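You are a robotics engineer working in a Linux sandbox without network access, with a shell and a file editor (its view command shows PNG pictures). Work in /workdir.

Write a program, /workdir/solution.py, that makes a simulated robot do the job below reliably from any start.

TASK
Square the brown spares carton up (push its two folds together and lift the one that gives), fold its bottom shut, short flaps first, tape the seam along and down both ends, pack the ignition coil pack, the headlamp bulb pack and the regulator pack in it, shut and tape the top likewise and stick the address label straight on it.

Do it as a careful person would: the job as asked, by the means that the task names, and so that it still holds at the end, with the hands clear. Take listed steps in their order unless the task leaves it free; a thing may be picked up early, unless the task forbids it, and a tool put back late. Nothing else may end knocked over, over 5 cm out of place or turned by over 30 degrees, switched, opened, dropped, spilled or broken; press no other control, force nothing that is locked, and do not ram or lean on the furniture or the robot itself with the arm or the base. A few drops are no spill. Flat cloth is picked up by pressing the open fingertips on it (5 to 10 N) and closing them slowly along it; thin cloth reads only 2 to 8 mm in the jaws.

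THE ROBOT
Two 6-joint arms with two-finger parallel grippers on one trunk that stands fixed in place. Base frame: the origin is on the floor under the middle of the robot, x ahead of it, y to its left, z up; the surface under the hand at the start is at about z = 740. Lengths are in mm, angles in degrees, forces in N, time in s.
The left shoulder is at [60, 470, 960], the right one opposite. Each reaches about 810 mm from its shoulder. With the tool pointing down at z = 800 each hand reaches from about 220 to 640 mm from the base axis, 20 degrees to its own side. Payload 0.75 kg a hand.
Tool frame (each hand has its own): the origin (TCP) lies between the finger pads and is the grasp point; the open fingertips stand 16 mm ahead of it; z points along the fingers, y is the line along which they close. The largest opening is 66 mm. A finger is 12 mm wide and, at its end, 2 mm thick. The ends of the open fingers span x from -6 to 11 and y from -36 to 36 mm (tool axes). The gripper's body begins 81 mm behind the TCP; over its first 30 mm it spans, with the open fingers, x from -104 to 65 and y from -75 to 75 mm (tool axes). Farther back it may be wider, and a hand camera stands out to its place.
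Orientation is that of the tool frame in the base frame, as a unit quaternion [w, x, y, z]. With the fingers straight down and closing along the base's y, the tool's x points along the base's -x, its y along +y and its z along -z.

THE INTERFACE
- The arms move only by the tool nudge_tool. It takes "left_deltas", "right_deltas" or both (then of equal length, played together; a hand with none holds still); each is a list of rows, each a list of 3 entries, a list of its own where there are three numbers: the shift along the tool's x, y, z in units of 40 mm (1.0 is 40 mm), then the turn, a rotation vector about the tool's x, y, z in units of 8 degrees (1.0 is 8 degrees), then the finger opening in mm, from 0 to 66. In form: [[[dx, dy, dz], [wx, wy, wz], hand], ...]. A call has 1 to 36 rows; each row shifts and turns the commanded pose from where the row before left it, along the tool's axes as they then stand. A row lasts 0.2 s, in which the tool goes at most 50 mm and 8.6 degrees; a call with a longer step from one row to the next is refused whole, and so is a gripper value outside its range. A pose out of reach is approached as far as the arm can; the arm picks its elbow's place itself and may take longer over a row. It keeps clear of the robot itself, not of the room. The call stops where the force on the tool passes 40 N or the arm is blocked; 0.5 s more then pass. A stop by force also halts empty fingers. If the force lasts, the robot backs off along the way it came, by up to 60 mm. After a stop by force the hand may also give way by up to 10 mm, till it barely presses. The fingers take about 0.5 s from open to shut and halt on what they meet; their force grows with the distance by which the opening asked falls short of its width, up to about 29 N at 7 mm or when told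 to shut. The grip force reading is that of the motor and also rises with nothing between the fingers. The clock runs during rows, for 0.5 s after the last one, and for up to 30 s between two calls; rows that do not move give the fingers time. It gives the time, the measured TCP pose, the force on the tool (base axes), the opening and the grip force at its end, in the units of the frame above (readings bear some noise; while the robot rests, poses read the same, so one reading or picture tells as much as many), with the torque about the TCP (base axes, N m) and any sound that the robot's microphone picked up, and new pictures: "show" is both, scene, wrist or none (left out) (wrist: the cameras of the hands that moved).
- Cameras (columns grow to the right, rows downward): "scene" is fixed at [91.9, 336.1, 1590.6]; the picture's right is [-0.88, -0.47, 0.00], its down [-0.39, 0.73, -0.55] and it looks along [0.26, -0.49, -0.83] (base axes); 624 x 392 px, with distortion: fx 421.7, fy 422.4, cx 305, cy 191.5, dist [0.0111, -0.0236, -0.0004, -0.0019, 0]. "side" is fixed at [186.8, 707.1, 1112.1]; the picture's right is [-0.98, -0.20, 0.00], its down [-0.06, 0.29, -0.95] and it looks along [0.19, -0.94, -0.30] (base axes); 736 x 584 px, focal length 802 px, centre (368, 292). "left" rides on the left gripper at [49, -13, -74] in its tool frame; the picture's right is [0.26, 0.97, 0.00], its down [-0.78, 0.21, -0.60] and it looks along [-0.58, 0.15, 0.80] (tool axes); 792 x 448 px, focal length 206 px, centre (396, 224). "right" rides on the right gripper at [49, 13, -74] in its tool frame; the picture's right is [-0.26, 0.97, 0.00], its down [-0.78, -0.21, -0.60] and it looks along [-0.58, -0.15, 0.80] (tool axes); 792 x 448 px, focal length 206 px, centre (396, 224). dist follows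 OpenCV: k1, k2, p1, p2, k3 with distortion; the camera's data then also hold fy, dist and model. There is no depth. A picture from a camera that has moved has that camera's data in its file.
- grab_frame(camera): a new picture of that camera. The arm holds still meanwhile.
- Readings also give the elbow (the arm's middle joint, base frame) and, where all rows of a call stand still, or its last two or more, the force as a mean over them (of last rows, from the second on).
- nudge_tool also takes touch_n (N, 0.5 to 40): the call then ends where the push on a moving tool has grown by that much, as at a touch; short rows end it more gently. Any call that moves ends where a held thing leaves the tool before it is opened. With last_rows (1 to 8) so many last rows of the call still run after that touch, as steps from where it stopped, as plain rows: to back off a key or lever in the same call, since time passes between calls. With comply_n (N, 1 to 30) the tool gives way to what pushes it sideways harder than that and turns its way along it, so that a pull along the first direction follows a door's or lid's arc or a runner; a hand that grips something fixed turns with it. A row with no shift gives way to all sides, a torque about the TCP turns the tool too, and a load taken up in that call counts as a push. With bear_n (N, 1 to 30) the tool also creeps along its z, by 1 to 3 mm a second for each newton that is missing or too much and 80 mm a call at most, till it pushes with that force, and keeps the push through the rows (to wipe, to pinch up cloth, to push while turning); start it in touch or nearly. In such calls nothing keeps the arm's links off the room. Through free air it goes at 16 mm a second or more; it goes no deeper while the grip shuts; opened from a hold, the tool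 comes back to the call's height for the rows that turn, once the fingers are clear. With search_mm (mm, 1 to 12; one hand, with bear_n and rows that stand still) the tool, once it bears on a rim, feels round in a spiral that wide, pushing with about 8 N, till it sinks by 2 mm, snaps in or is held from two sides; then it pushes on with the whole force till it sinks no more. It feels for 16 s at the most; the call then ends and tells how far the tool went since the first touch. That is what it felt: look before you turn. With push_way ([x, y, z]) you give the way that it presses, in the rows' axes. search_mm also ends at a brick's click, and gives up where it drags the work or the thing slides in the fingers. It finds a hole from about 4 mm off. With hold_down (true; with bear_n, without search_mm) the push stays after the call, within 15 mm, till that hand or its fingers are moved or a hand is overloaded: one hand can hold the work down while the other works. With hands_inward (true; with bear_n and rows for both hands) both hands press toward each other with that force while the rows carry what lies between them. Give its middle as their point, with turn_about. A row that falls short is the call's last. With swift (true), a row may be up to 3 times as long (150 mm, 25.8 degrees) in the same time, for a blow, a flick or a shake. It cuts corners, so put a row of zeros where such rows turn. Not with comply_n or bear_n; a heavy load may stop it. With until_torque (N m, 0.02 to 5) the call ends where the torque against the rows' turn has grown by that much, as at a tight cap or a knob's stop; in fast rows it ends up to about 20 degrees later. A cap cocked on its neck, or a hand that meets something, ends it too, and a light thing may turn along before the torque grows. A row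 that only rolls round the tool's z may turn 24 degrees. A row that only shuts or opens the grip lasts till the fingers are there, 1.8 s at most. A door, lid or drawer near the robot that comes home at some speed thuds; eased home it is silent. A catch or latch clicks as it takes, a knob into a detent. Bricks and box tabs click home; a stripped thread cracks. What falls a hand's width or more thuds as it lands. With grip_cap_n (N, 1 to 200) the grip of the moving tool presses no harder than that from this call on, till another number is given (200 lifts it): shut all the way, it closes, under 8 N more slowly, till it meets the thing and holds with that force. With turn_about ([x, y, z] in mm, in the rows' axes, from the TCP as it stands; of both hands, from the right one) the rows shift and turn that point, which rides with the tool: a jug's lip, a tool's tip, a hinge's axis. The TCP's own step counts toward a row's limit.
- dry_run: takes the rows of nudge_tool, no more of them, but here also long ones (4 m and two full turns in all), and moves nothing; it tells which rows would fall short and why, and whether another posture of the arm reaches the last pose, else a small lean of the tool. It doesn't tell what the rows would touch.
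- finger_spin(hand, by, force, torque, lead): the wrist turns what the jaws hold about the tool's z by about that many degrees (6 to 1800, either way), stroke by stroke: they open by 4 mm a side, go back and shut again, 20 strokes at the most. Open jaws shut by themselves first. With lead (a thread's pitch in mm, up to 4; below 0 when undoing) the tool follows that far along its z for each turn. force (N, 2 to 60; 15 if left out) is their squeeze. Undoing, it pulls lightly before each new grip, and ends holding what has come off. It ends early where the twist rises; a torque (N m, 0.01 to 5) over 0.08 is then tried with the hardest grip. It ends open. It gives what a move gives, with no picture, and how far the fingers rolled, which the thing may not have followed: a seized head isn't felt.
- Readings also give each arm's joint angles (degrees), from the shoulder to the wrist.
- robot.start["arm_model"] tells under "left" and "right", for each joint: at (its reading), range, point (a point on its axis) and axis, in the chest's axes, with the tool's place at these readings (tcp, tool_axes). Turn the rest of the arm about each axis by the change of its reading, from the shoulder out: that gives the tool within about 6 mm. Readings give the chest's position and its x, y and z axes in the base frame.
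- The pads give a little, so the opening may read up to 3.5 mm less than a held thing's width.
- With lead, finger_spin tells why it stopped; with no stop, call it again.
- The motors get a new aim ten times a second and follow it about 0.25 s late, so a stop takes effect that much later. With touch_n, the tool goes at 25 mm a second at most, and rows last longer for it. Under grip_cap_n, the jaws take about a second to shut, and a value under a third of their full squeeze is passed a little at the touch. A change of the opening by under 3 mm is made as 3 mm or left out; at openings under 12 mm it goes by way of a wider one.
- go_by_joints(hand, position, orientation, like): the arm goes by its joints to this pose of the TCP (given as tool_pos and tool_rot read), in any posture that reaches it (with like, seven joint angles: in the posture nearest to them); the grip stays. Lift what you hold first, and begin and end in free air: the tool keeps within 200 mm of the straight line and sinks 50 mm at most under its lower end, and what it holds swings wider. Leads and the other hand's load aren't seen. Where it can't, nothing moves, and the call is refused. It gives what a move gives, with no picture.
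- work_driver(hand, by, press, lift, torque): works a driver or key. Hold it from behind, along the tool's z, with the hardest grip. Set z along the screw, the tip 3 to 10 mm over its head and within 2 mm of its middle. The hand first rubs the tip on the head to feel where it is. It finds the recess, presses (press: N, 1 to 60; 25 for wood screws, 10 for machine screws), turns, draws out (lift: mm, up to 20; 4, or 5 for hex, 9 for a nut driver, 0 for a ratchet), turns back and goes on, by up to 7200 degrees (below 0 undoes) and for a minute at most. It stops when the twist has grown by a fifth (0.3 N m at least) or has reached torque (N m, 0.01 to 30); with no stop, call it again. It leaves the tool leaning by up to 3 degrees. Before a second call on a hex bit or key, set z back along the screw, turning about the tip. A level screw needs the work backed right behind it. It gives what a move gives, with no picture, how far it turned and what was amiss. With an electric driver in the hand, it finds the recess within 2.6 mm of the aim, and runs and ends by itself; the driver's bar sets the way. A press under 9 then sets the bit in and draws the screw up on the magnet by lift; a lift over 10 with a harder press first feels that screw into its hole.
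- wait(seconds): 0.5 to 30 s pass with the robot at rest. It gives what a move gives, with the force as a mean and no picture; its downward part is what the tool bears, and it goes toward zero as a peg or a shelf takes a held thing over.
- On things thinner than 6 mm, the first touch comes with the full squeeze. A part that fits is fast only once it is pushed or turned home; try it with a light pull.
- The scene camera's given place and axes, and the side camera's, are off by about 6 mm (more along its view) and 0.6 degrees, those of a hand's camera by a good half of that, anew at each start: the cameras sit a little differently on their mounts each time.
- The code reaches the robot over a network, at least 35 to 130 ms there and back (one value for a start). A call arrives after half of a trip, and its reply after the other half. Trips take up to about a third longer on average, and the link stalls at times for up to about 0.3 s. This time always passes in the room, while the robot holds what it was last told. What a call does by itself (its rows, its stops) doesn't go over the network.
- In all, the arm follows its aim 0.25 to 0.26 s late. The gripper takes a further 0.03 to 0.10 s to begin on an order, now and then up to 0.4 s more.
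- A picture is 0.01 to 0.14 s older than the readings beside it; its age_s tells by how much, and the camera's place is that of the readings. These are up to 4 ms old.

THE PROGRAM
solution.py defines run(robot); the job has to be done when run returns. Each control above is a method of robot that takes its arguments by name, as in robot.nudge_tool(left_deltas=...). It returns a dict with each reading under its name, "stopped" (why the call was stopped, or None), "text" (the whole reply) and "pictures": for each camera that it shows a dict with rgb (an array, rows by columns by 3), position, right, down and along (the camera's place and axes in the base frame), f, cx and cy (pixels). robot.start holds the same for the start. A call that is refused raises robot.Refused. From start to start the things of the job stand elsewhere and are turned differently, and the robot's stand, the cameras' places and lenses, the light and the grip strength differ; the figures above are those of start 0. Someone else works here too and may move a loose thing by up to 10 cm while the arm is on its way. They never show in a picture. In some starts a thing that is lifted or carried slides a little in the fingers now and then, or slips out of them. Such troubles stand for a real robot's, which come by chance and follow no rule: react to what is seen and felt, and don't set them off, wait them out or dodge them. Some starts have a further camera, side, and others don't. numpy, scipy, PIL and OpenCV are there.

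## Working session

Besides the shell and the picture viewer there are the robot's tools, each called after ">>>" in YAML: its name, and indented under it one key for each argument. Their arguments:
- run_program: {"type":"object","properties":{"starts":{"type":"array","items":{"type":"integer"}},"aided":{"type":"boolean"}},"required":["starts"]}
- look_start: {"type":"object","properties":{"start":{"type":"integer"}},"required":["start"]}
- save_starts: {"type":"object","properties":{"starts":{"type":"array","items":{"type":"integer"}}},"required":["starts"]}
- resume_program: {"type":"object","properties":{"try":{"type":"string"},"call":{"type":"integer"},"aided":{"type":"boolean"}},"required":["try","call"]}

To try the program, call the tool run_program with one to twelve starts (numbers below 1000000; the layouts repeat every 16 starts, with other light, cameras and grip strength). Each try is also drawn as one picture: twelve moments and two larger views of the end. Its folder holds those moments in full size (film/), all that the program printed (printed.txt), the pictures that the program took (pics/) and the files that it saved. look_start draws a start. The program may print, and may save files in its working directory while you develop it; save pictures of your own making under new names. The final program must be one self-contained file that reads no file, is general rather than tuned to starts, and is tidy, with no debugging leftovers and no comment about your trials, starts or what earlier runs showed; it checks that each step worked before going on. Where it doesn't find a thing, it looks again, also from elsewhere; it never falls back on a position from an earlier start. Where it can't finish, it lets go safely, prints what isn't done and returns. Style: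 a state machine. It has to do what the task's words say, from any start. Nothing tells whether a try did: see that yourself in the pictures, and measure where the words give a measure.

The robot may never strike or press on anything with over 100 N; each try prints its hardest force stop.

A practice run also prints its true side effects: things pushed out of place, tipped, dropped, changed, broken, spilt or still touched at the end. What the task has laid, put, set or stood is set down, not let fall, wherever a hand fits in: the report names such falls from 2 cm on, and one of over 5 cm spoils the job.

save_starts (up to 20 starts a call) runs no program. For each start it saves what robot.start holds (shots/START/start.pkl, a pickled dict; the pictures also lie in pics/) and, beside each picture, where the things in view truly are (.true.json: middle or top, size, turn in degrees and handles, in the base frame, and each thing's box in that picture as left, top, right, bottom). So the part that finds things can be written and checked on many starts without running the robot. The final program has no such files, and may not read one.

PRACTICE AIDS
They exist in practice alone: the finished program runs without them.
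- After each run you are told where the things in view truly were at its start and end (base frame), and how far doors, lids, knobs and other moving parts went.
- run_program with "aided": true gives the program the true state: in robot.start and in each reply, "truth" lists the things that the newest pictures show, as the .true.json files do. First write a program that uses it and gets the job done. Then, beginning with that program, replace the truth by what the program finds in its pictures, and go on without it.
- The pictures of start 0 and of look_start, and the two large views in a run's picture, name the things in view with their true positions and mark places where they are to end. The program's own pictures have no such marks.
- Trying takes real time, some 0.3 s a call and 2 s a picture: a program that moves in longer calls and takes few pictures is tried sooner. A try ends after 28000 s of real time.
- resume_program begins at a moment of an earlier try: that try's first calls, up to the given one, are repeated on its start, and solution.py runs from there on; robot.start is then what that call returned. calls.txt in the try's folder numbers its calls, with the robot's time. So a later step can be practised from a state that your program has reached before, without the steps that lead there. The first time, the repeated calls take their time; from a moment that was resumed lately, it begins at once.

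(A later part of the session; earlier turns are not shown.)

```bash
cd /workdir && cat src/j2.py src/j3.py
```

```text
def left_at_fold(p,u,lean,push=None,tilt=24):
    """Waypoint at which the shut left fingertips are at p, facing along u and leaning toward the robot."""
    R=tilted(u,tilt,90)@rv(Y*-lean); return p-R@V(lean*.3,0,16),R,0,push
def right_at_fold(p,u,push=None,tilt=17):
    """Waypoint at which the inner edge of the open right hand's outer fingertip is at p, facing against u."""
    R=tilted(-u,tilt,-90); return p-R@V(0,33*np.sign(R[:,1]@u),16)-Z*min(tilt*1.15,0),R,66,push
def opening_path(left,right,u,slide,lean,force,angles):
    """Both hands' waypoints while the right fold rises; the left fold slides to keep that hand off the packs."""
    out=[],[]
    for a in angles:
        t=np.radians(a); shift=u*np.interp(a,(angles[0],max(75,angles[0]+20)),(0,slide)); near=left+shift; far=right+shift+u*150*(np.cos(t)-1)+Z*(150*np.sin(t)-5)
        push=capped(far-near,min(force,norm(far-near)/(52*np.sin(t))))
        out[0].append(left_at_fold(near,u,lean,push*[1,1,0]-Z,np.interp(a,(40,80),(24,43)))); out[1].append(right_at_fold(far,u,-push))
    return out
def folds(x,aside=0):
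    u=heading(x[2]); c=V(x[0],x[1],TABLE); return c-u*185+np.cross(u,Z)*aside,c+u*185,u
def squaring_plan(x,things):
    """The room that the hands have for squaring a flat carton at x, and the slide, lean and offset that give it."""
    plans=[(-50,0,0,0)]
    for lean,aside in((0,0),(20,0),(30,33)):
        left,right,u=folds(x,aside); first=[left_at_fold(left-u*10+Z*2,u,lean),right_at_fold(right+u*15+Z*2,u)]
        for slide in range(70,-1,-10):
            path=opening_path(left+u*8,right,u,slide,lean,9,range(25,96,10))[0]
            if slack('left',path)>4:
                plans.append((min(10,clearance(things,first+path)),slide,lean,aside)); break
    return max(plans,key=lambda plan:plan[0])
def upending_path(x,skew):
    """Poses of a hand that comes in, pinches the upper wall at its near crease and rolls the lying tube onto its far end."""
    u=heading(x[2]); away=np.cross(Z,u); edge=lying(x).C[3]*[1,1,0]+Z*TABLE+away*126; grip=Z*155.3-away*178; roll=[]
    for k in np.linspace(0,1,20):
        T=rv(-u*90*k); t=np.radians(np.interp(k,(.7,1),(15,0))); slide=away*(321.5-edge[0])*min(1,k*2.2)+Z*4*np.sin(np.pi*k)
        roll.append(tip(edge+slide+T@grip,T@turn(Z,skew)@frame(away*np.cos(t)-Z*np.sin(t),u)))
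    p,R=roll[0]; return [(p-R[:,2]*120+Z*110,R),(p-R[:,2]*110,R),(p-turn(Z,skew)@away*100+Z*6,R)]+roll
def upending_plan(x):
    """That path, with the hand as nearly straight ahead of the tube as its joints allow."""
    return max((upending_path(x,skew) for skew in(0,-10,10,-20)),key=lambda path:min(8,slack('right',path)))
class Erecting:
    """From the flat carton to a tube that stands bottom up."""
    def obstacles(s): return sum((THINGS[k](s.places[k]) for k in(*PACKS,'gun')),STAND+upright(FEEDER,TABLE)(s.places['label']))
    def find_flat(s,cameras=('scene',*SIDE)):
        x=s.places['flat']; s.places['flat']=x=s.locate('carton',THINGS['flat'],[x],(8,8,5),cameras,V(*x[:2],TABLE),880); return x
    def squaring_place(s,x):
        """The nearest place and turn of the flat carton at which both hands have room to square it, and that room."""
        things=s.obstacles(); best=(x,-99)
        goals=[V(a,x[1]+b,x[2]+c) for a in range(355,440,10) for b in range(-110,111,10) for c in(0,6,-6,12,-12,18,-18) if c<=0 or x[2]+c<-73]
        for goal in sorted(goals,key=lambda goal:norm((goal-x)*(1,1,6))):
            room=squaring_plan(goal,things)[0]
            if room>7: room=np.mean([squaring_plan(goal+side*d,things)[0] for d in(X*6,Y*6,Z*2) for side in(1,-1)])
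            if room>best[1]: best=goal,room
            if room>9: break
        return best
    def draw_near(s):
        """Draw the flat carton to where it can be squared; it creeps under the fingertips, so look after each stroke."""
        A=s.arms; x=s.places['flat']; things=s.obstacles()
        if x[0]<445 and squaring_plan(x,things)[0]>=7: return 'square'
        goal,room=s.squaring_place(x); print('goal',goal,room)
        def press(x,up,push=O): return tip(V(x[0],x[1],TABLE+9+up),tilted(heading(x[2]+90),0))+(66,push)
        A.play({'left':A.over('left',*vantage('left',V(*x[:2],TABLE),400),880),'right':A.over('right',*press(x,110)[:2],850,66)})
        seen=s.find_flat()
        if norm(seen[:2]-x[:2])>25: return 'draw_near'
        fingers=seen-(goal-seen)*(.2,.2,0); A.path('right',[press(fingers,15)]); A.path('right',[press(fingers,0,-Z*9)],4,free=())
        for _ in range(4):
            way=goal-seen; fingers=fingers+way*(1.05,1.05,1.3); s.places['flat']=seen+way*.75
            A.path('right',[press(fingers,0,capped(way*(1,1,0),3)-Z*9)],10,2,free=()); seen=s.find_flat(('scene','left')); s.tell()
            if norm((goal-seen)*(1,1,3))<15 and squaring_plan(seen,things)[0]>room-3: break
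        A.path('right',[press(fingers,0,-Z*4),press(fingers,10),press(fingers,110)],10,3,free=()); return 'square'
    def square(s):
        """Push the two folds together and lift the right one until the carton gives."""
        A=s.arms; x=s.places['flat']; things=s.obstacles(); _,slide,lean,aside=squaring_plan(x,things); left,right,u=folds(x,aside)
        L=lambda p,push=O:left_at_fold(p,u,lean,push); R=lambda p,push=O:right_at_fold(p,u,push)
        A.play({'left':A.over('left',*L(left-u*20+Z*130)[:2],850,66),'right':A.over('right',*R(right+u*15+Z*130)[:2],850,66)})
        seen=s.find_flat(); room,slide,lean,aside=squaring_plan(seen,things); left,right,u=folds(seen,aside); print('plan',room,slide,lean,aside)
        if norm(seen[:2]-x[:2])>25 or room<1: return 'draw_near'
        left-=u*10; right+=u*15
        A.grip('left',0); A.both([L(left+Z*60)],[R(right+Z*60)]); A.both([L(left+Z*14)],[R(right+Z*14)],15)
        A.both([L(left+Z*2,-Z*5)],[R(right+Z*2,-Z*5)],3,free=()); s.tell()
        if max(A.error(h)[2] for h in SIDE)>5: raise Trouble('the fingertips do not get down beside the folds')
        left+=Z*(A.error('left')[2]+3)+u*10; right+=Z*(A.error('right')[2]+(9.5,7.5,11)[s.failures['square']%3])-u*15
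        A.approach(4,left=[L(left-u*10),L(left-u*7)],right=[R(right+u*15),R(right+u*8)]); s.tell()
        A.both([L(left+u*2),L(left,u*6-Z*1.5)],[R(right-u*2),R(right,-u*6)],3,free=()); s.tell()
        span=lambda:norm(A.goal['right'][0]-R(O)[0]+A.error('right')-left-A.error('left')); flat=span(); raised=right-u*14+Z*58
        if flat<358: raise Trouble('the fingertips missed a fold')
        for force in(14,17,20,23,26):
            A.both([L(left,u*force-Z)],[R(raised,-unit(raised-left)*force)],4,free=()); print('gave',force,flat,flat-span())
            if flat-span()>5: break
        if not 5<flat-span()<30: raise Trouble('the carton does not give')
        s.tell(); return s.open_out(left,right,u,slide,lean,force,28)
    def reopen(s):
        """Take up a carton that has sprung back part of the way."""
        A=s.arms; x=s.places['tube']; flat=V(*x[:2],0)+heading(x[2])*75+Z*x[2]
        _,slide,lean,aside=squaring_plan(flat,s.obstacles()); left,right,u=folds(flat,aside); left+=Z*5; right+=Z*9.5
        poses=dict(zip(SIDE,opening_path(left,right,u,slide,lean,0,[x[3]]))); at=lambda h,off,up:(poses[h][0][0]-u*SIDE[h]*off+Z*up,)+poses[h][0][1:3]
        A.play({h:A.over(h,*at(h,18,130)[:2],930,at(h,0,0)[2]) for h in SIDE}); A.approach(**{h:[at(h,18,50),at(h,18,10),at(h,12,0)] for h in SIDE})
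        A.both(*[[at(h,0,0)] for h in SIDE],4,free=()); return s.open_out(left,right,u,slide,lean,9,x[3])
    def open_out(s,left,right,u,slide,lean,force,angle):
        """Raise the right fold on from that angle, then bend the creases far enough for the tube to stay square."""
        A=s.arms; A.both(*opening_path(left,right,u,slide,lean,force,np.linspace(angle,93,28)),free=()); s.tell()
        hinge=right-Z*5+u*(slide-150); c=hinge-u*110
        def bend(a,share):
            t=np.radians(a); p=hinge+150*(u*np.cos(t)+Z*np.sin(t)); tilt=np.interp(a,(94,108,120),(17,1,-10)) if share==1 else -10
            return right_at_fold(p+Z*(tilt<1)*2,u,unit(hinge-u*(50+(a-94)*1.8)-p)*9*share,tilt)
        A.both([(None,None,None,O)],[bend(94,1)],free=()); p=A.goal['left'][0]
        A.path('left',[(p-u*6+Z*12,),(p-u*60+Z*160,),vantage('left',c+Z*75,400)+(66,)],free=()); s.tell()
        A.path('right',[bend(a,1) for a in np.linspace(94,137,18)],free=()); s.tell()
        A.path('right',[bend(a,.3) for a in np.linspace(137,92,14)]+[right_at_fold(hinge+u*20+Z*up,u,O,-10) for up in(165,230)],free=()); s.tell()
        s.places['tube']=V(c[0],c[1],np.degrees(np.arctan2(u[1],u[0])),83); return 'upend'
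    def inspect(s):
        """After a mishap: see whether the carton lies flat, lies open or stands, and go on from there."""
        flat=s.places['flat']; x=V(*flat[:2],0)-heading(flat[2])*50+Z*flat[2]
        views,middle=s.look_round(lambda scene:patch(scene,CARD,250,TABLE+60,(280,600,-450,50)),1000); found=[]
        for make,start in[(lying,V(*x,angle)) for angle in(2,20,40,60,80)]+[(standing('bottom'),V(*middle[:2],x[2],80,0,0,0,0))]:
            best=search(views,make,search(views[:1],make,start,130,10,30,6),15,3,6,3); found.append((*fit(views,make,best,(8,8,5,8,3,3,3,3)[:len(start)],(8,6,4,3)),make))
        x,_,share,make=max(found,key=lambda f:f[2]); print('inspect',[(I(f[0][:4]),round(f[2],2)) for f in found])
        if share<.35: raise Trouble('the carton is not to be seen')
        if make is not lying: s.places['box']=x; s.end='bottom'; s.then='short_flaps'; return 'shift_box'
        s.places['tube']=x; s.places['flat']=V(*x[:2],0)+heading(x[2])*75+Z*x[2]
        return 'draw_near' if x[3]<9 else 'reopen' if x[3]<72 else 'upend'
    def find_tube(s):
        x=s.places['tube']; s.places['tube']=x=s.locate('carton',lying,[x],(8,8,5,8),('scene',*SIDE),V(x[0],x[1],820),930); return x
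    def upend(s):
        """Pinch the upper wall through its near flap and roll the tube onto its far end, so that the bottom is up."""
        A=s.arms; h='right'; x=s.places['tube']
        A.play({h:A.over(h,*upending_plan(x)[0],930,66)}); seen=s.find_tube()
        if seen[3]<72: raise Trouble('the carton has not stayed square')
        s.tick('squaring the carton')
        if norm(seen[:2]-x[:2])>25: return 'upend'
        above,behind,level,*roll=upending_plan(seen)
        A.path(h,[above,behind+(50,)]); A.path(h,[level]); A.path(h,roll[:1],15); A.grip(h,0,20); s.tell('u0',('scene','side'))
        if not 1.5<A.opening(h)<8: raise Trouble('the wall is not in the fingers')
        A.play({h:roll},()); A.path(h,[(A.pose(h)[0]+Z*2,)],free=()); s.tell('u1',('scene','side'))
        p,R=A.pose(h); c=p+R[:,2]*16-heading(seen[2]+90)*76.8
        s.places['box']=V(c[0],c[1],seen[2],seen[3],0,0,0,0); s.end='bottom'; s.then='short_flaps'; return 'place_box'

HEIGHT={'bottom':866.,'top':792.3}
def standing(end):
    """Maker of the carton with that end up: x, y, yaw, the walls' angle and the four upper flaps' angles."""
    return lambda x:carton(x[3],x[4:8],[0 if end=='bottom' else 90]*4).placed(V(x[0],x[1],HEIGHT[end]),rz(np.radians(x[2])))
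def footprint(x): return upright(block((227,157,5),CARD),TABLE)(x).edges()
def flap_point(angle,radius,off):
    """Inward and upward from its crease: a point just outside a flap; and the way into its face."""
    t=np.radians(angle); return radius*np.sin(t)-off*np.cos(t),radius*np.cos(t)+off*np.sin(t),V(np.cos(t),-np.sin(t))
class Rim:
    """The upper end of the standing carton; along runs to its far right end, across to its far left side."""
    def __init__(s,x,end):
        s.c=V(x[0],x[1],HEIGHT[end]+50.5); s.yaw=x[2]; s.along=heading(x[2]); s.across=np.cross(Z,s.along); s.askew=end=='bottom'
    def at(s,along,across,up): return s.c+s.along*along+s.across*across+Z*up
    def on_short(s,hand,inward,up,way=(0,0)):
        """While the tube is askew, one finger goes ahead outside its sharp corner and keeps it from folding up."""
        d=s.along*SIDE[hand]; p=s.at(0,0,up-3.5)+d*(inward-111.7); R=tilted(d,*((55,180) if hand=='left' else (np.interp(up,(55,105),(30,16)),0)))
        if s.askew:
            out=np.cross(d,Z); T=turn(Z,np.interp(inward,(10,32),(11,0))); p=p+out*np.interp(inward,(-13,-4),(23,14.5))+T@out*33; R=T@R
        return tip(p,R)+(66,d*way[0]+Z*way[1])
    def fold_short(s,hand):
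        points=[flap_point(a,50,5) for a in np.linspace(0,88,14)]
        return [s.on_short(hand,i,u,way*min(4,1+k*.3)) for k,(i,u,way) in enumerate(points)]
    def astride(s,end,up,gap=46,clear=1,push=0):
        """The right hand astride an end wall: its inner finger on the short flap, its outer one that far clear of the wall."""
        return tip(s.at(end*(113.5+clear-gap/2),10,up-3.5),tilted(s.across,8))+(gap,-Z*push)
    def on_wall(s,side,up,lean=0,push=0):
        """The right hand astride the middle of a long wall and its flap."""
        return tip(s.at(0,side*76.8,up),frame(-Z-s.across*side*np.radians(lean),s.along))+(None,-Z*push)
    def on_long(s,hand,inward,up,way=(0,0)):
        d=-s.across*SIDE[hand]; p=s.at(-50,0,up)+d*(inward-76.8)
        if hand=='right': return tip(p,tilted(d,28))+(66,d*way[0]+Z*way[1])
        R=tilted(heading(s.yaw-32),56); return tip(p-R[:,1]*33*np.sign(R[:,1]@d),R)+(66,d*way[0]+Z*way[1])
    def fold_long(s,hand,angle,push):
        inward,up,way=flap_point(angle,np.interp(angle,(0,45),(62,57)),5+angle/18); return s.on_long(hand,inward,up,way*push*min(1,.2+angle/15))
    def on_both(s,angle,push=0,up=0):
        """The left hand with one finger on each long flap, near their end."""
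        inward,high,_=flap_point(angle,60,3.5); return tip(s.at(-80,0,high+up+4),tilted(s.along,45))+(min(66,2*(76.8-inward)),-Z*push)
    def beside_seam(s,up,push=0):
        """The left hand on the far flap, clear of the tape."""
        return tip(s.at(-45,52,up+11),tilted(heading(s.yaw-45),55))+(0,-Z*push)
class Folding:
    """Shutting the flaps of the end that is up."""
    def work_place(s):
        """Where both hands reach the carton all round, clear of the board."""
        x=WORK[s.end].copy(); board=BOARD(s.places['board'])
        while x[1]>-250 and board.distance(footprint(x))<8: x[:2]-=(1.5,5)
        return x
    def place_box(s):
        """Slide and turn the tube, still pinched, to the place of work."""
        A=s.arms; x=s.places['box']; goal=np.r_[s.work_place(),x[3:]]; p,R=A.goal['right']; p=p+R[:,2]*16; c=V(x[0],x[1],p[2]); path=[]
        for k in np.linspace(0,1,14)[1:]:
            T=rz(np.radians(goal[2]-x[2])*k); path.append(tip(c+V(*(goal-x)[:2],0)*k+T@(p-c),T@R))
        A.path('right',path,free=()); A.grip('right',30,200); A.path('right',[(A.goal['right'][0]+Z*110,)],20)
        x[:3]=goal[:3]; return s.then
    def find_box(s,flaps=1.,variants=({},)):
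        """Look for the standing carton; each variant is a guess at some of its angles."""
        x=s.places['box']; top=HEIGHT[s.end]+50; guesses=[V(*[v.get(i,a) for i,a in enumerate(x)]) for v in variants]
        s.places['box']=x=s.locate('carton',standing(s.end),guesses,(8,8,5,4,*[flaps]*4),('scene',*SIDE),V(x[0],x[1],top),top+100); return Rim(x,s.end)
    def spread(s):
        """Pinch a long wall through its flap and lean outward, so that this flap is out of the short flaps' way."""
        A=s.arms; h='right'
        for side in(1,-1) if s.failed=='short_flaps' else(1,):
            rim=s.hover_over_wall(side); s.pinch_wall(rim,side,10)
            A.path(h,[rim.on_wall(side,0,0,3),rim.on_wall(side,0,7,3),rim.on_wall(side,0,7,3)],turn=2,free=()); s.tell('r0',('scene','side'))
            A.path(h,[rim.on_wall(side,0,3)],turn=2,free=()); A.grip(h,30,200); A.path(h,[rim.on_wall(side,110,3)],20); s.tell()
        return 'short_flaps'
    def hover_over_wall(s,side):
        A=s.arms; rim=Rim(s.places['box'],s.end)
        for _ in range(3):
            A.play({'right':A.over('right',*rim.on_wall(side,120)[:2],rim.c[2]+95,50),'left':A.over('left',*vantage('left',rim.c,430),rim.c[2]+95,66)})
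            old,rim=rim,s.find_box(3); s.tell('f4',('scene','side'))
            if norm(rim.c-old.c)<25: return rim
        raise Trouble('the carton does not keep still')
    def pinch_wall(s,rim,side,force):
        A=s.arms; A.path('right',[rim.on_wall(side,95)]); A.path('right',[rim.on_wall(side,0)],15); A.grip('right',0,force); s.tell()
        if not 1<A.opening('right')<8: raise Trouble('the wall is not in the fingers')
    def shift_box(s):
        s.pinch_wall(s.hover_over_wall(-1),-1,20); return 'place_box'
    def short_flaps(s):
        """Fold both short flaps at once, so that the two pushes cancel."""
        A=s.arms; rim=Rim(s.places['box'],s.end); old=rim.c
        A.play({h:A.over(h,*rim.on_short(h,-45,108)[:2],rim.c[2]+92,66) for h in SIDE}); rim=s.find_box(3,[{3:a} for a in((74,82,90) if s.end=='bottom' else(90,))]); s.tell()
        if norm(rim.c-old)>25: return 'short_flaps'
        if norm(rim.c[:2]-s.work_place()[:2])>32 or abs(rim.yaw-s.work_place()[2])>7: s.then='short_flaps'; return 'shift_box'
        A.both(*[[rim.on_short(h,-42,50)] for h in SIDE]); A.both(*[[rim.on_short(h,-26,50)] for h in SIDE])
        A.both(*[[rim.on_short(h,-13,50)]+rim.fold_short(h)[:4] for h in SIDE],5,free=())
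        for stage in(slice(4,6),slice(6,9),slice(9,None)):
            s.tell('s%d'%stage.start,('scene','side'))
            lag=(A.error('right')-A.error('left'))@rim.along
            if not 3<lag<36: raise Trouble('the short flaps do not give' if lag>3 else 'the short flaps were missed')
            A.both(*[rim.fold_short(h)[stage] for h in SIDE],free=())
        s.tell('sh',('scene','side'))
        A.both(*[[rim.on_short(h,*flap_point(a,50,5)[:2]) for a in(70,45)]+[rim.on_short(h,-10,75),rim.on_short(h,-45,108)] for h in SIDE],15,free=())
        s.places['box'][6:]=44; return 'crease_short'
    def crease_short(s):
        """Pinch a short flap against its wall, so that it springs back only to level."""
        A=s.arms; h='right'; end=1 if s.places['box'][7]<75 else -1; rim=Rim(s.places['box'],s.end); old=rim.c; at=lambda *w:rim.astride(end,*w)
        A.play({h:A.over(h,*at(90,46,9)[:2],rim.c[2]+85,46),'left':A.over('left',*vantage('left',rim.c,430),rim.c[2]+100)})
        rim=s.find_box(2,[{3:82},{3:90}]); s.tell()
        if norm(rim.c-old)>25: return 'crease_short'
        A.approach(right=[at(70,46,9),at(48,46,9)])
        for way in([at(-6,46,9,3),at(-16,46,2,3)],[at(-34,46,1,3)]):
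            A.path(h,way,6,free=()); s.tell()
            if A.error(h)[2]>9: raise Trouble('the fingers do not get down beside the end wall')
        with suppress(Dropped): A.path(h,[at(-34,gap,1,1) for gap in range(41,10,-5)],free=())
        A.grip(h,0,20); layers=A.opening(h)/3.5; s.tell(f'd{end}',('scene','side'))
        with suppress(Dropped): A.path(h,[at(-34,gap,1,1) for gap in range(16,47,5)],free=())
        A.path(h,[at(-6,46,3),at(95,46,9)],12,free=()); s.tell()
        if not 1.5<layers<3: raise Trouble('the short flap was not pinched')
        s.places['box'][7 if end>0 else 6]=96; return 'crease_short' if end>0 else 'long_flaps'
    def long_flaps(s):
        """Fold both long flaps at once; they spring back to a tent."""
        A=s.arms; rim=Rim(s.places['box'],s.end)
        A.play({h:A.over(h,*rim.on_long(h,-35,115)[:2],rim.c[2]+92,66) for h in SIDE}); old=rim.c
        rim=s.find_box(3); x=s.places['box']; off=x[:3]-s.work_place(); s.tell()
        if (norm(off[:2])>32 or abs(off[2])>5.5) and x[4:6].max()<15: s.then='long_flaps'; return 'shift_box'
        if norm(rim.c-old)>25: return 'long_flaps'
        for up in(90,62): A.both(*[[rim.on_long(h,-25,up)] for h in SIDE])
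        push={'left':7,'right':6}
        for angles in((0,6,12,18),(24,30),(36,42),(49,56,63),(70,77,84,92)):
            A.both(*[[rim.fold_long(h,a,push[h]) for a in angles] for h in SIDE],free=()); s.tell('lo',('scene','side'))
            for h in SIDE: push[h]=np.clip(push[h]+A.error(h)@rim.across*SIDE[h]/4,5,12)
        A.both(*[[rim.on_long(h,*flap_point(a,57,8)[:2]) for a in(70,45)]+[rim.on_long(h,5,80),rim.on_long(h,-35,115)] for h in SIDE],15,free=())
        s.find_box(8,[{4:a,5:b} for a in(48,8) for b in(48,8)]); s.tell()
        if s.places['box'][4:6].min()<36: raise Trouble('a long flap is not folded')
        s.tick(f'folding the {s.end}'); return 'take_gun'
WORK={'bottom':V(366,-182,-45.5),'top':V(380,-180,-46)}
```

```bash
cd /workdir && cat src/j4.py src/j5.py
```

```text
GUN_GRIP=V(-80,-26.4,-3); GUN_WEIGHT=5.5
def gun_grasp(x):
    """The pose in which the right hand takes the lying gun by the front of its handle."""
    p=V(x[0],x[1],TABLE+29)+rz(np.radians(x[2]))@GUN_GRIP
    poses=[tip(p,tilted(heading(x[2]+d),15,0)) for d in(0,4,-4,8,-8,12,-12)]
    return max(poses,key=lambda w:min(4,slack('right',[w]+gun_lift(*w,x[2]))))
def gun_lift(p,R,yaw,slid=0):
    """The gun turns in the fingertips, its head on the table, until its handle bears on the hand."""
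    u=heading(yaw); return [(p+u*190+(190-slid)*(Z*np.sin(t)-u*np.cos(t)),R) for t in np.radians(np.linspace(0,56,15))]
def gun_in_hand(x):
    """The gun's place and axes in the tool frame, from its three turns and three shifts in the fingers."""
    G=tilted(X,x[0],0).T@rv((x[1],0,x[2])); return Z*16-G@(GUN_GRIP+x[3:6]),G
def gun_at(rim,held,along,up,lean,push=O):
    """Waypoint that puts the roller's middle over the seam, the handle leaning toward the near end; the gun gives under a push."""
    at,G=gun_in_hand(held); l=np.radians(lean); a=rim.along*np.sin(l)-Z*np.cos(l); b=rim.along*np.cos(l)+Z*np.sin(l)
    roller=at+G@ROLLER; R=np.column_stack([a,b,np.cross(a,b)])@G.T
    return rim.at(along,4,up)-R@roller+b*(push@b)*2.3,R,None,np.r_[push,np.cross(R@roller/1000,push)]
class Taping:
    """Working the tape gun."""
    def take_gun(s):
        A=s.arms; h='right'; x=s.places['gun']; p,R=gun_grasp(x); high=HEIGHT[s.end]+130
        A.play({h:A.over(h,p+Z*130,R,high,50)})
        s.places['gun']=seen=s.locate('tape gun',THINGS['gun'],[x],(8,8,5),('scene',h),V(*x[:2],TABLE),high); s.tell()
        if norm(seen[:2]-x[:2])>25: return 'take_gun'
        p,R=gun_grasp(seen); A.path(h,[(p-R[:,2]*60,R,50)]); A.path(h,[(p-R[:,2]*25,)]); A.path(h,[(p,)],12); A.grip(h,0,12); s.tell()
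        if not 14<A.opening(h)<26: raise Trouble('the handle is not in the fingers')
        s.gun_rest=s.gun_rest or (*A.pose(h),seen); A.carry(h,3); A.play({h:gun_lift(*A.pose(h),seen[2])},()); s.tell('g1',('scene',h))
        s.held=V(60,0,0,0,0,3); A.carry(h,GUN_WEIGHT,GUN.placed(*gun_in_hand(s.held)).corners()); A.shift(h,Z*25,15); A.grip(h,0,200); s.tell('g2',('scene',h))
        return 'put_gun' if s.strip_laid else 'aim_gun'
    def find_gun(s):
        """Look for the gun all over the table."""
        s.park(HEIGHT[s.end]+130); x,share=spot(s.view('scene'),'gun',180)
        if share>.3: s.places['gun']=x
        return 'take_gun'
    def find_gun_in_hand(s):
        """Note how the gun sits in the fingers; false if that cannot be seen."""
        A=s.arms; p,R=A.pose('right'); view=s.view('right')
        def make(x): at,G=gun_in_hand(x); return GUN.placed(p+R@at,R@G)
        held,_,share=max((fit([view],make,s.held+V(turn,0,0,slid,0,0),(6,3,3,10,1.5,6),(10,7,4,3)) for turn,slid in((0,0),(-7,0),(7,0),(0,-12),(0,12))),key=lambda f:f[2])
        print('   held',s.robot.n,np.round(held,1),round(share,2))
        if share>.35: s.held=held
        return share>.35
    def aim_gun(s):
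        """Bring the gun beside the far end of the carton, and see how it sits in the fingers."""
        A=s.arms; rim=Rim(s.places['box'],s.end); s.find_gun_in_hand()
        A.play({'right':A.over('right',*gun_at(rim,s.held,185,-20,0)[:2],815),'left':A.over('left',*rim.on_both(46,0,60)[:2],rim.c[2]+80,66)}); s.tell('g3',('scene','right','side'))
        if not s.find_gun_in_hand(): raise Trouble('the tape gun sits wrongly in the hand')
        s.find_box(4,({},{4:47,5:47}) if s.places['box'][4]>80 else({},)); s.tell(); return 'hold_flaps'
    def hold_flaps(s):
        A=s.arms; rim=Rim(s.places['box'],s.end)
        A.path('left',[rim.on_both(46,0,14)]); A.path('left',[rim.on_both(a,np.interp(a,(46,60,90),(0,10,18))) for a in np.linspace(46,90,12)],free=()); s.tell('h0',('scene','side'))
        s.places['box'][4:8]=90; return 'tape'
    def press_roller(s,rim,along,up,lean,pushes):
        """Press the roller on an end wall, harder until the tape is heard to come off the roll; gives that push."""
        way=[gun_at(rim,s.held,along,up,lean)]
        for push in pushes:
            push=-rim.along*np.sign(along)*push; s.arms.path('right',way+[gun_at(rim,s.held,along,up,lean,push)],4,3,free=()); way=[]
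            if 'rip' in s.arms.now['text']: break
        return push
    def tape(s):
        A=s.arms; h='right'; rim=Rim(s.places['box'],s.end); t=-rim.along; G=lambda *w:gun_at(rim,s.held,*w)
        A.path(h,[G(165,-41,0)]); A.path(h,[G(138,-41,-3)]); s.tell()
        push=s.press_roller(rim,126,-41,-3,(6,7.5,9)); s.tell('t0',('scene','side'))
        A.path(h,[G(126,-4,-3,push)],7,free=()); s.tell()
        A.path(h,[G(124,10,0,t*3),G(120,21,3,O),G(108,21,8,O),G(106,16,8,-Z*8)],4,3,free=()); s.tell('t1',('scene','side'))
        A.path(h,[G(-25,16,18,-Z*8)],8,free=()); s.tell('t2',('scene','side'))
        return 'tape_on'
    def tape_on(s):
        A=s.arms; h='right'; rim=Rim(s.places['box'],s.end); G=lambda *w:gun_at(rim,s.held,*w); p,R=A.goal['left']
        A.path('left',[(p,R,None,O),(p-R[:,2]*50+Z*10,),(p-R[:,2]*50+Z*10+rim.across*60,R,0)],20)
        A.play({'left':A.over('left',*rim.beside_seam(30)[:2],rim.c[2]+30)}); s.tell()
        A.path('left',[rim.beside_seam(0),rim.beside_seam(0,18)],6,free=()); s.tell('t3',('scene','side'))
        A.path(h,[G(-116,16,28,-Z*6)],8,free=()); s.tell()
        A.path(h,[G(-124,20,33,O),G(-146,16,45,O),G(-152,5,55,O)],4,3,free=()); s.find_gun_in_hand(); s.tell('t4',('scene','side',h))
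        for up in(-17,-23):
            A.path(h,[G(-150,up,55,O)],4,3,free=()); up-=A.error(h)[2]+2; A.path(h,[G(-143,up,55,O)],4,3,free=()); s.tell('t5',('scene','side'))
            push=s.press_roller(rim,-130,up,55,(4,5.5,7)); gap='snap' in A.now['text']; s.tell('t6',('scene','side'))
            if gap: A.path(h,[G(-130,up+12,55,push)],4,free=()); s.tell()
            A.path(h,[G(-130,-35,55,push-Z)],5,free=()); s.tell('t7',('scene','side'))
            if A.error(h)[2]<9: return 'cut'
            A.path(h,[G(-152,5,55,O)],4,3,free=())
        raise Trouble('the roller hangs on the edge')
    def cut(s):
        """Draw the gun away until the tape parts, then take the left hand off."""
        A=s.arms; rim=Rim(s.places['box'],s.end); G=lambda *w:gun_at(rim,s.held,*w); s.strip_laid=True
        A.path('right',[G(-150,-36,50,O)],5,3,free=())
        for far in(0,25,50):
            A.path('right',[G(-175-far/2,30+far,32,O)],10,3,free=()); s.tell()
            if 'snap' in A.now['text']: break
        A.path('left',[rim.beside_seam(0),rim.beside_seam(40)],10,free=()); return 'put_gun'
    def put_gun(s):
        """Stand the gun's head where it lay and let its handle down."""
        A=s.arms; h='right'; rim=Rim(s.places['box'],s.end); p,R,x=s.gun_rest; high=gun_lift(p,R,x[2])[-1][0]+Z*60
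        A.play({'left':A.over('left',*fk('left',PARKS[0]),rim.c[2]+30,66)}); s.tell('p',('scene','side'))
        A.play({h:A.over(h,high,R,rim.c[2]+35)}); s.find_gun_in_hand(); s.tell('p0',('scene','right'))
        path=gun_lift(p,R,x[2],s.held[3])[::-1]; p=path[0][0]
        A.path(h,[(p+Z*15,R)]); A.path(h,[(p,R)],5,free=()); s.tell('p1',('scene','right'))
        A.carry(h,2); A.grip(h,0,10); A.play({h:[(p,R,None,np.r_[-Z*2,O]) for p,R in path]},()); s.tell('p2',('scene','right'))
        A.carry(h); A.grip(h,50,200); p,R=A.goal[h]; A.path(h,[(p,R,None,O),(p-R[:,2]*60,),(p+Z*130,)],20); s.tell('p3',('scene','right'))
        s.places['gun']=x; s.gun_rest=None; return 'check_tape' if s.strip_laid else 'take_gun'
    def check_tape(s):
        """Look at the seam and both ends; a strip with a gap is taped over once."""
        A=s.arms; rim=Rim(s.places['box'],s.end); s.strip_laid=False
        poses={'left':vantage('left',rim.at(-110,0,0),230,30),'right':vantage('right',rim.at(110,0,0),190,5,95)}
        A.play({h:A.over(h,*w,rim.c[2]+60,66) for h,w in poses.items()}); rim=s.find_box(1); views={c:s.view(c) for c in('scene',*SIDE)}
        parts=(([(a,3.5) for a in range(-100,101,10)],views),([(-113.5,-z) for z in(6,12,18,24)],('scene','left')),([(113.5,-z) for z in(12,18,24,30)],('right',)))
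        cover=[np.max([views[c].shows(TAPE,np.array([[rim.at(a,b,z) for b in range(-15,16,5)] for a,z in spots])).mean(1) for c in cameras],0) for spots,cameras in parts]
        print('cover',*[I(c*9) for c in cover],sep=' | '); s.tell('c'+s.end[0],('scene','left','right'))
        if min(cover[0].min(),cover[1].min(),cover[2].mean())>.3: s.tick(f'taping the {s.end}')
        elif s.end not in s.taped_twice: s.taped_twice.add(s.end); return 'take_gun'
        return 'swing' if s.end=='bottom' else 'take_label'

def pad(x,z,roll=0,push=0,off=0,lift=0):
    """The right hand with its fingertips flat on a long wall, where they hold; the carton is rolled that far end over end."""
    d=heading(x[2]+90); up=turn(d,-roll)@Z; t=np.radians(10*np.cos(np.radians(roll))); R=frame(d*np.cos(t)-up*np.sin(t),up)
    return tip(V(x[0],x[1],z)-d*(80+off)-R[:,0]*2,R)+(66,d*push+Z*lift)
def pivot(x,z,push=0,off=0):
    """The shut left hand on the opposite wall, which turns on its fingertips."""
    d=heading(x[2]-90); return tip(V(x[0],x[1],z+10)-d*(82.5+off),tilted(d,45))+(0,d*push)
def on_lid(hand,x,up,push=0,drag=O):
    """Waypoint of shut fingertips on a flap of the taped bottom."""
    R=tilted(heading(-65),45) if hand=='left' else tilted(heading(x[2]/2+70),15)
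    return tip(Rim(x,'bottom').at(-65*SIDE[hand],45*SIDE[hand],up+(7 if hand=='left' else 4)),R)+(0,drag-Z*push)
GRIP_HIGH,GRIP_LOW=845,813.5
class Turning:
    """Turning the carton onto its taped bottom."""
    def turning_place(s):
        """Where the carton is clear of the board and the level right hand is clear of the gun."""
        gun=THINGS['gun'](s.places['gun']); board=BOARD(s.places['board'])
        def room(x): return min(22,clearance(gun,[pad(x,z,roll,0,off) for z,roll in((GRIP_HIGH,0),(GRIP_LOW,180)) for off in(0,15,30)]),board.distance(footprint(x))-5)
        return max((V(380,y,0) for y in sorted(range(-220,-60,10),key=lambda y:abs(y+180))),key=room)
    def swing(s):
        """Slide the carton round under two fingertips until each hand faces a long wall."""
        A=s.arms; x=s.places['box']; old=x[:2]; goal=np.r_[s.turning_place()+Z*9,x[3:]]
        A.play({h:A.over(h,*on_lid(h,x,90)[:2],960,66) for h in SIDE}); s.find_box(1); x=s.places['box']; s.tell()
        if norm(x[:2]-old)>25: return 'swing'
        drag={h:capped(on_lid(h,x+(goal-x)*.6,0)[0]-on_lid(h,x+(goal-x)*.4,0)[0],2.5) for h in SIDE}
        A.both(*[[on_lid(h,x,50),on_lid(h,x,10)] for h in SIDE],15); A.both(*[[on_lid(h,x,0),on_lid(h,x,0,6)] for h in SIDE],5,free=())
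        A.both(*[[on_lid(h,x+(goal-x)*k,0,6,drag[h]) for k in np.linspace(0,1,16)] for h in SIDE],free=()); s.tell('w',('scene','side'))
        A.both(*[[(None,None,None,O),on_lid(h,goal,50)] for h in SIDE],15,free=()); x[:3]=s.turning_place(); return 'flip'
    def flip(s):
        """Press both long walls, lift the carton, roll it by half a turn and set it down."""
        A=s.arms; x=s.places['box']; goal=s.turning_place(); both=lambda z,roll,*w:(pivot(x,z,*w[:2]),pad(x,z,roll,*w))
        A.play({h:A.over(h,*w[:2],floor,66) for h,w,floor in zip(SIDE,both(975,0,0,30),(945,880))}); s.find_box(1); x=s.places['box']; s.tell('f0',('scene','side'))
        if norm(x[:2]-goal[:2])>25 or abs(x[2])>15: return 'swing'
        roll=[both(np.interp(k,(0,.25,.75,1),(GRIP_HIGH,920,920,GRIP_LOW+12)),np.interp(k,(.15,.85),(0,180)),9,0,.9) for k in np.linspace(0,1,36)]
        away=[both(GRIP_LOW-3,180,0,2),both(GRIP_LOW+5,180,0,25),both(975,180,0,50)]
        if slack('right',[w[1] for w in roll+away])<1: return 'swing'
        A.both(*zip(both(890,0,0,25),both(GRIP_HIGH,0,0,10)),20)
        A.both(*zip(both(GRIP_HIGH,0),both(GRIP_HIGH,0,9)),4,free=()); s.tell('f1',('scene','side'))
        A.both(*zip(*roll),30,8,free=()); s.tell('f2',('scene','side'))
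        A.both(*zip(both(GRIP_LOW-3,180,9,0,-2)),2,free=()); s.tell('f3',('scene','side'))
        A.both(*zip(*away),15,free=())
        s.end='top'; s.places['box']=V(*x[:3],90,0,0,0,0); s.then='pack'; return 'shift_box'
```

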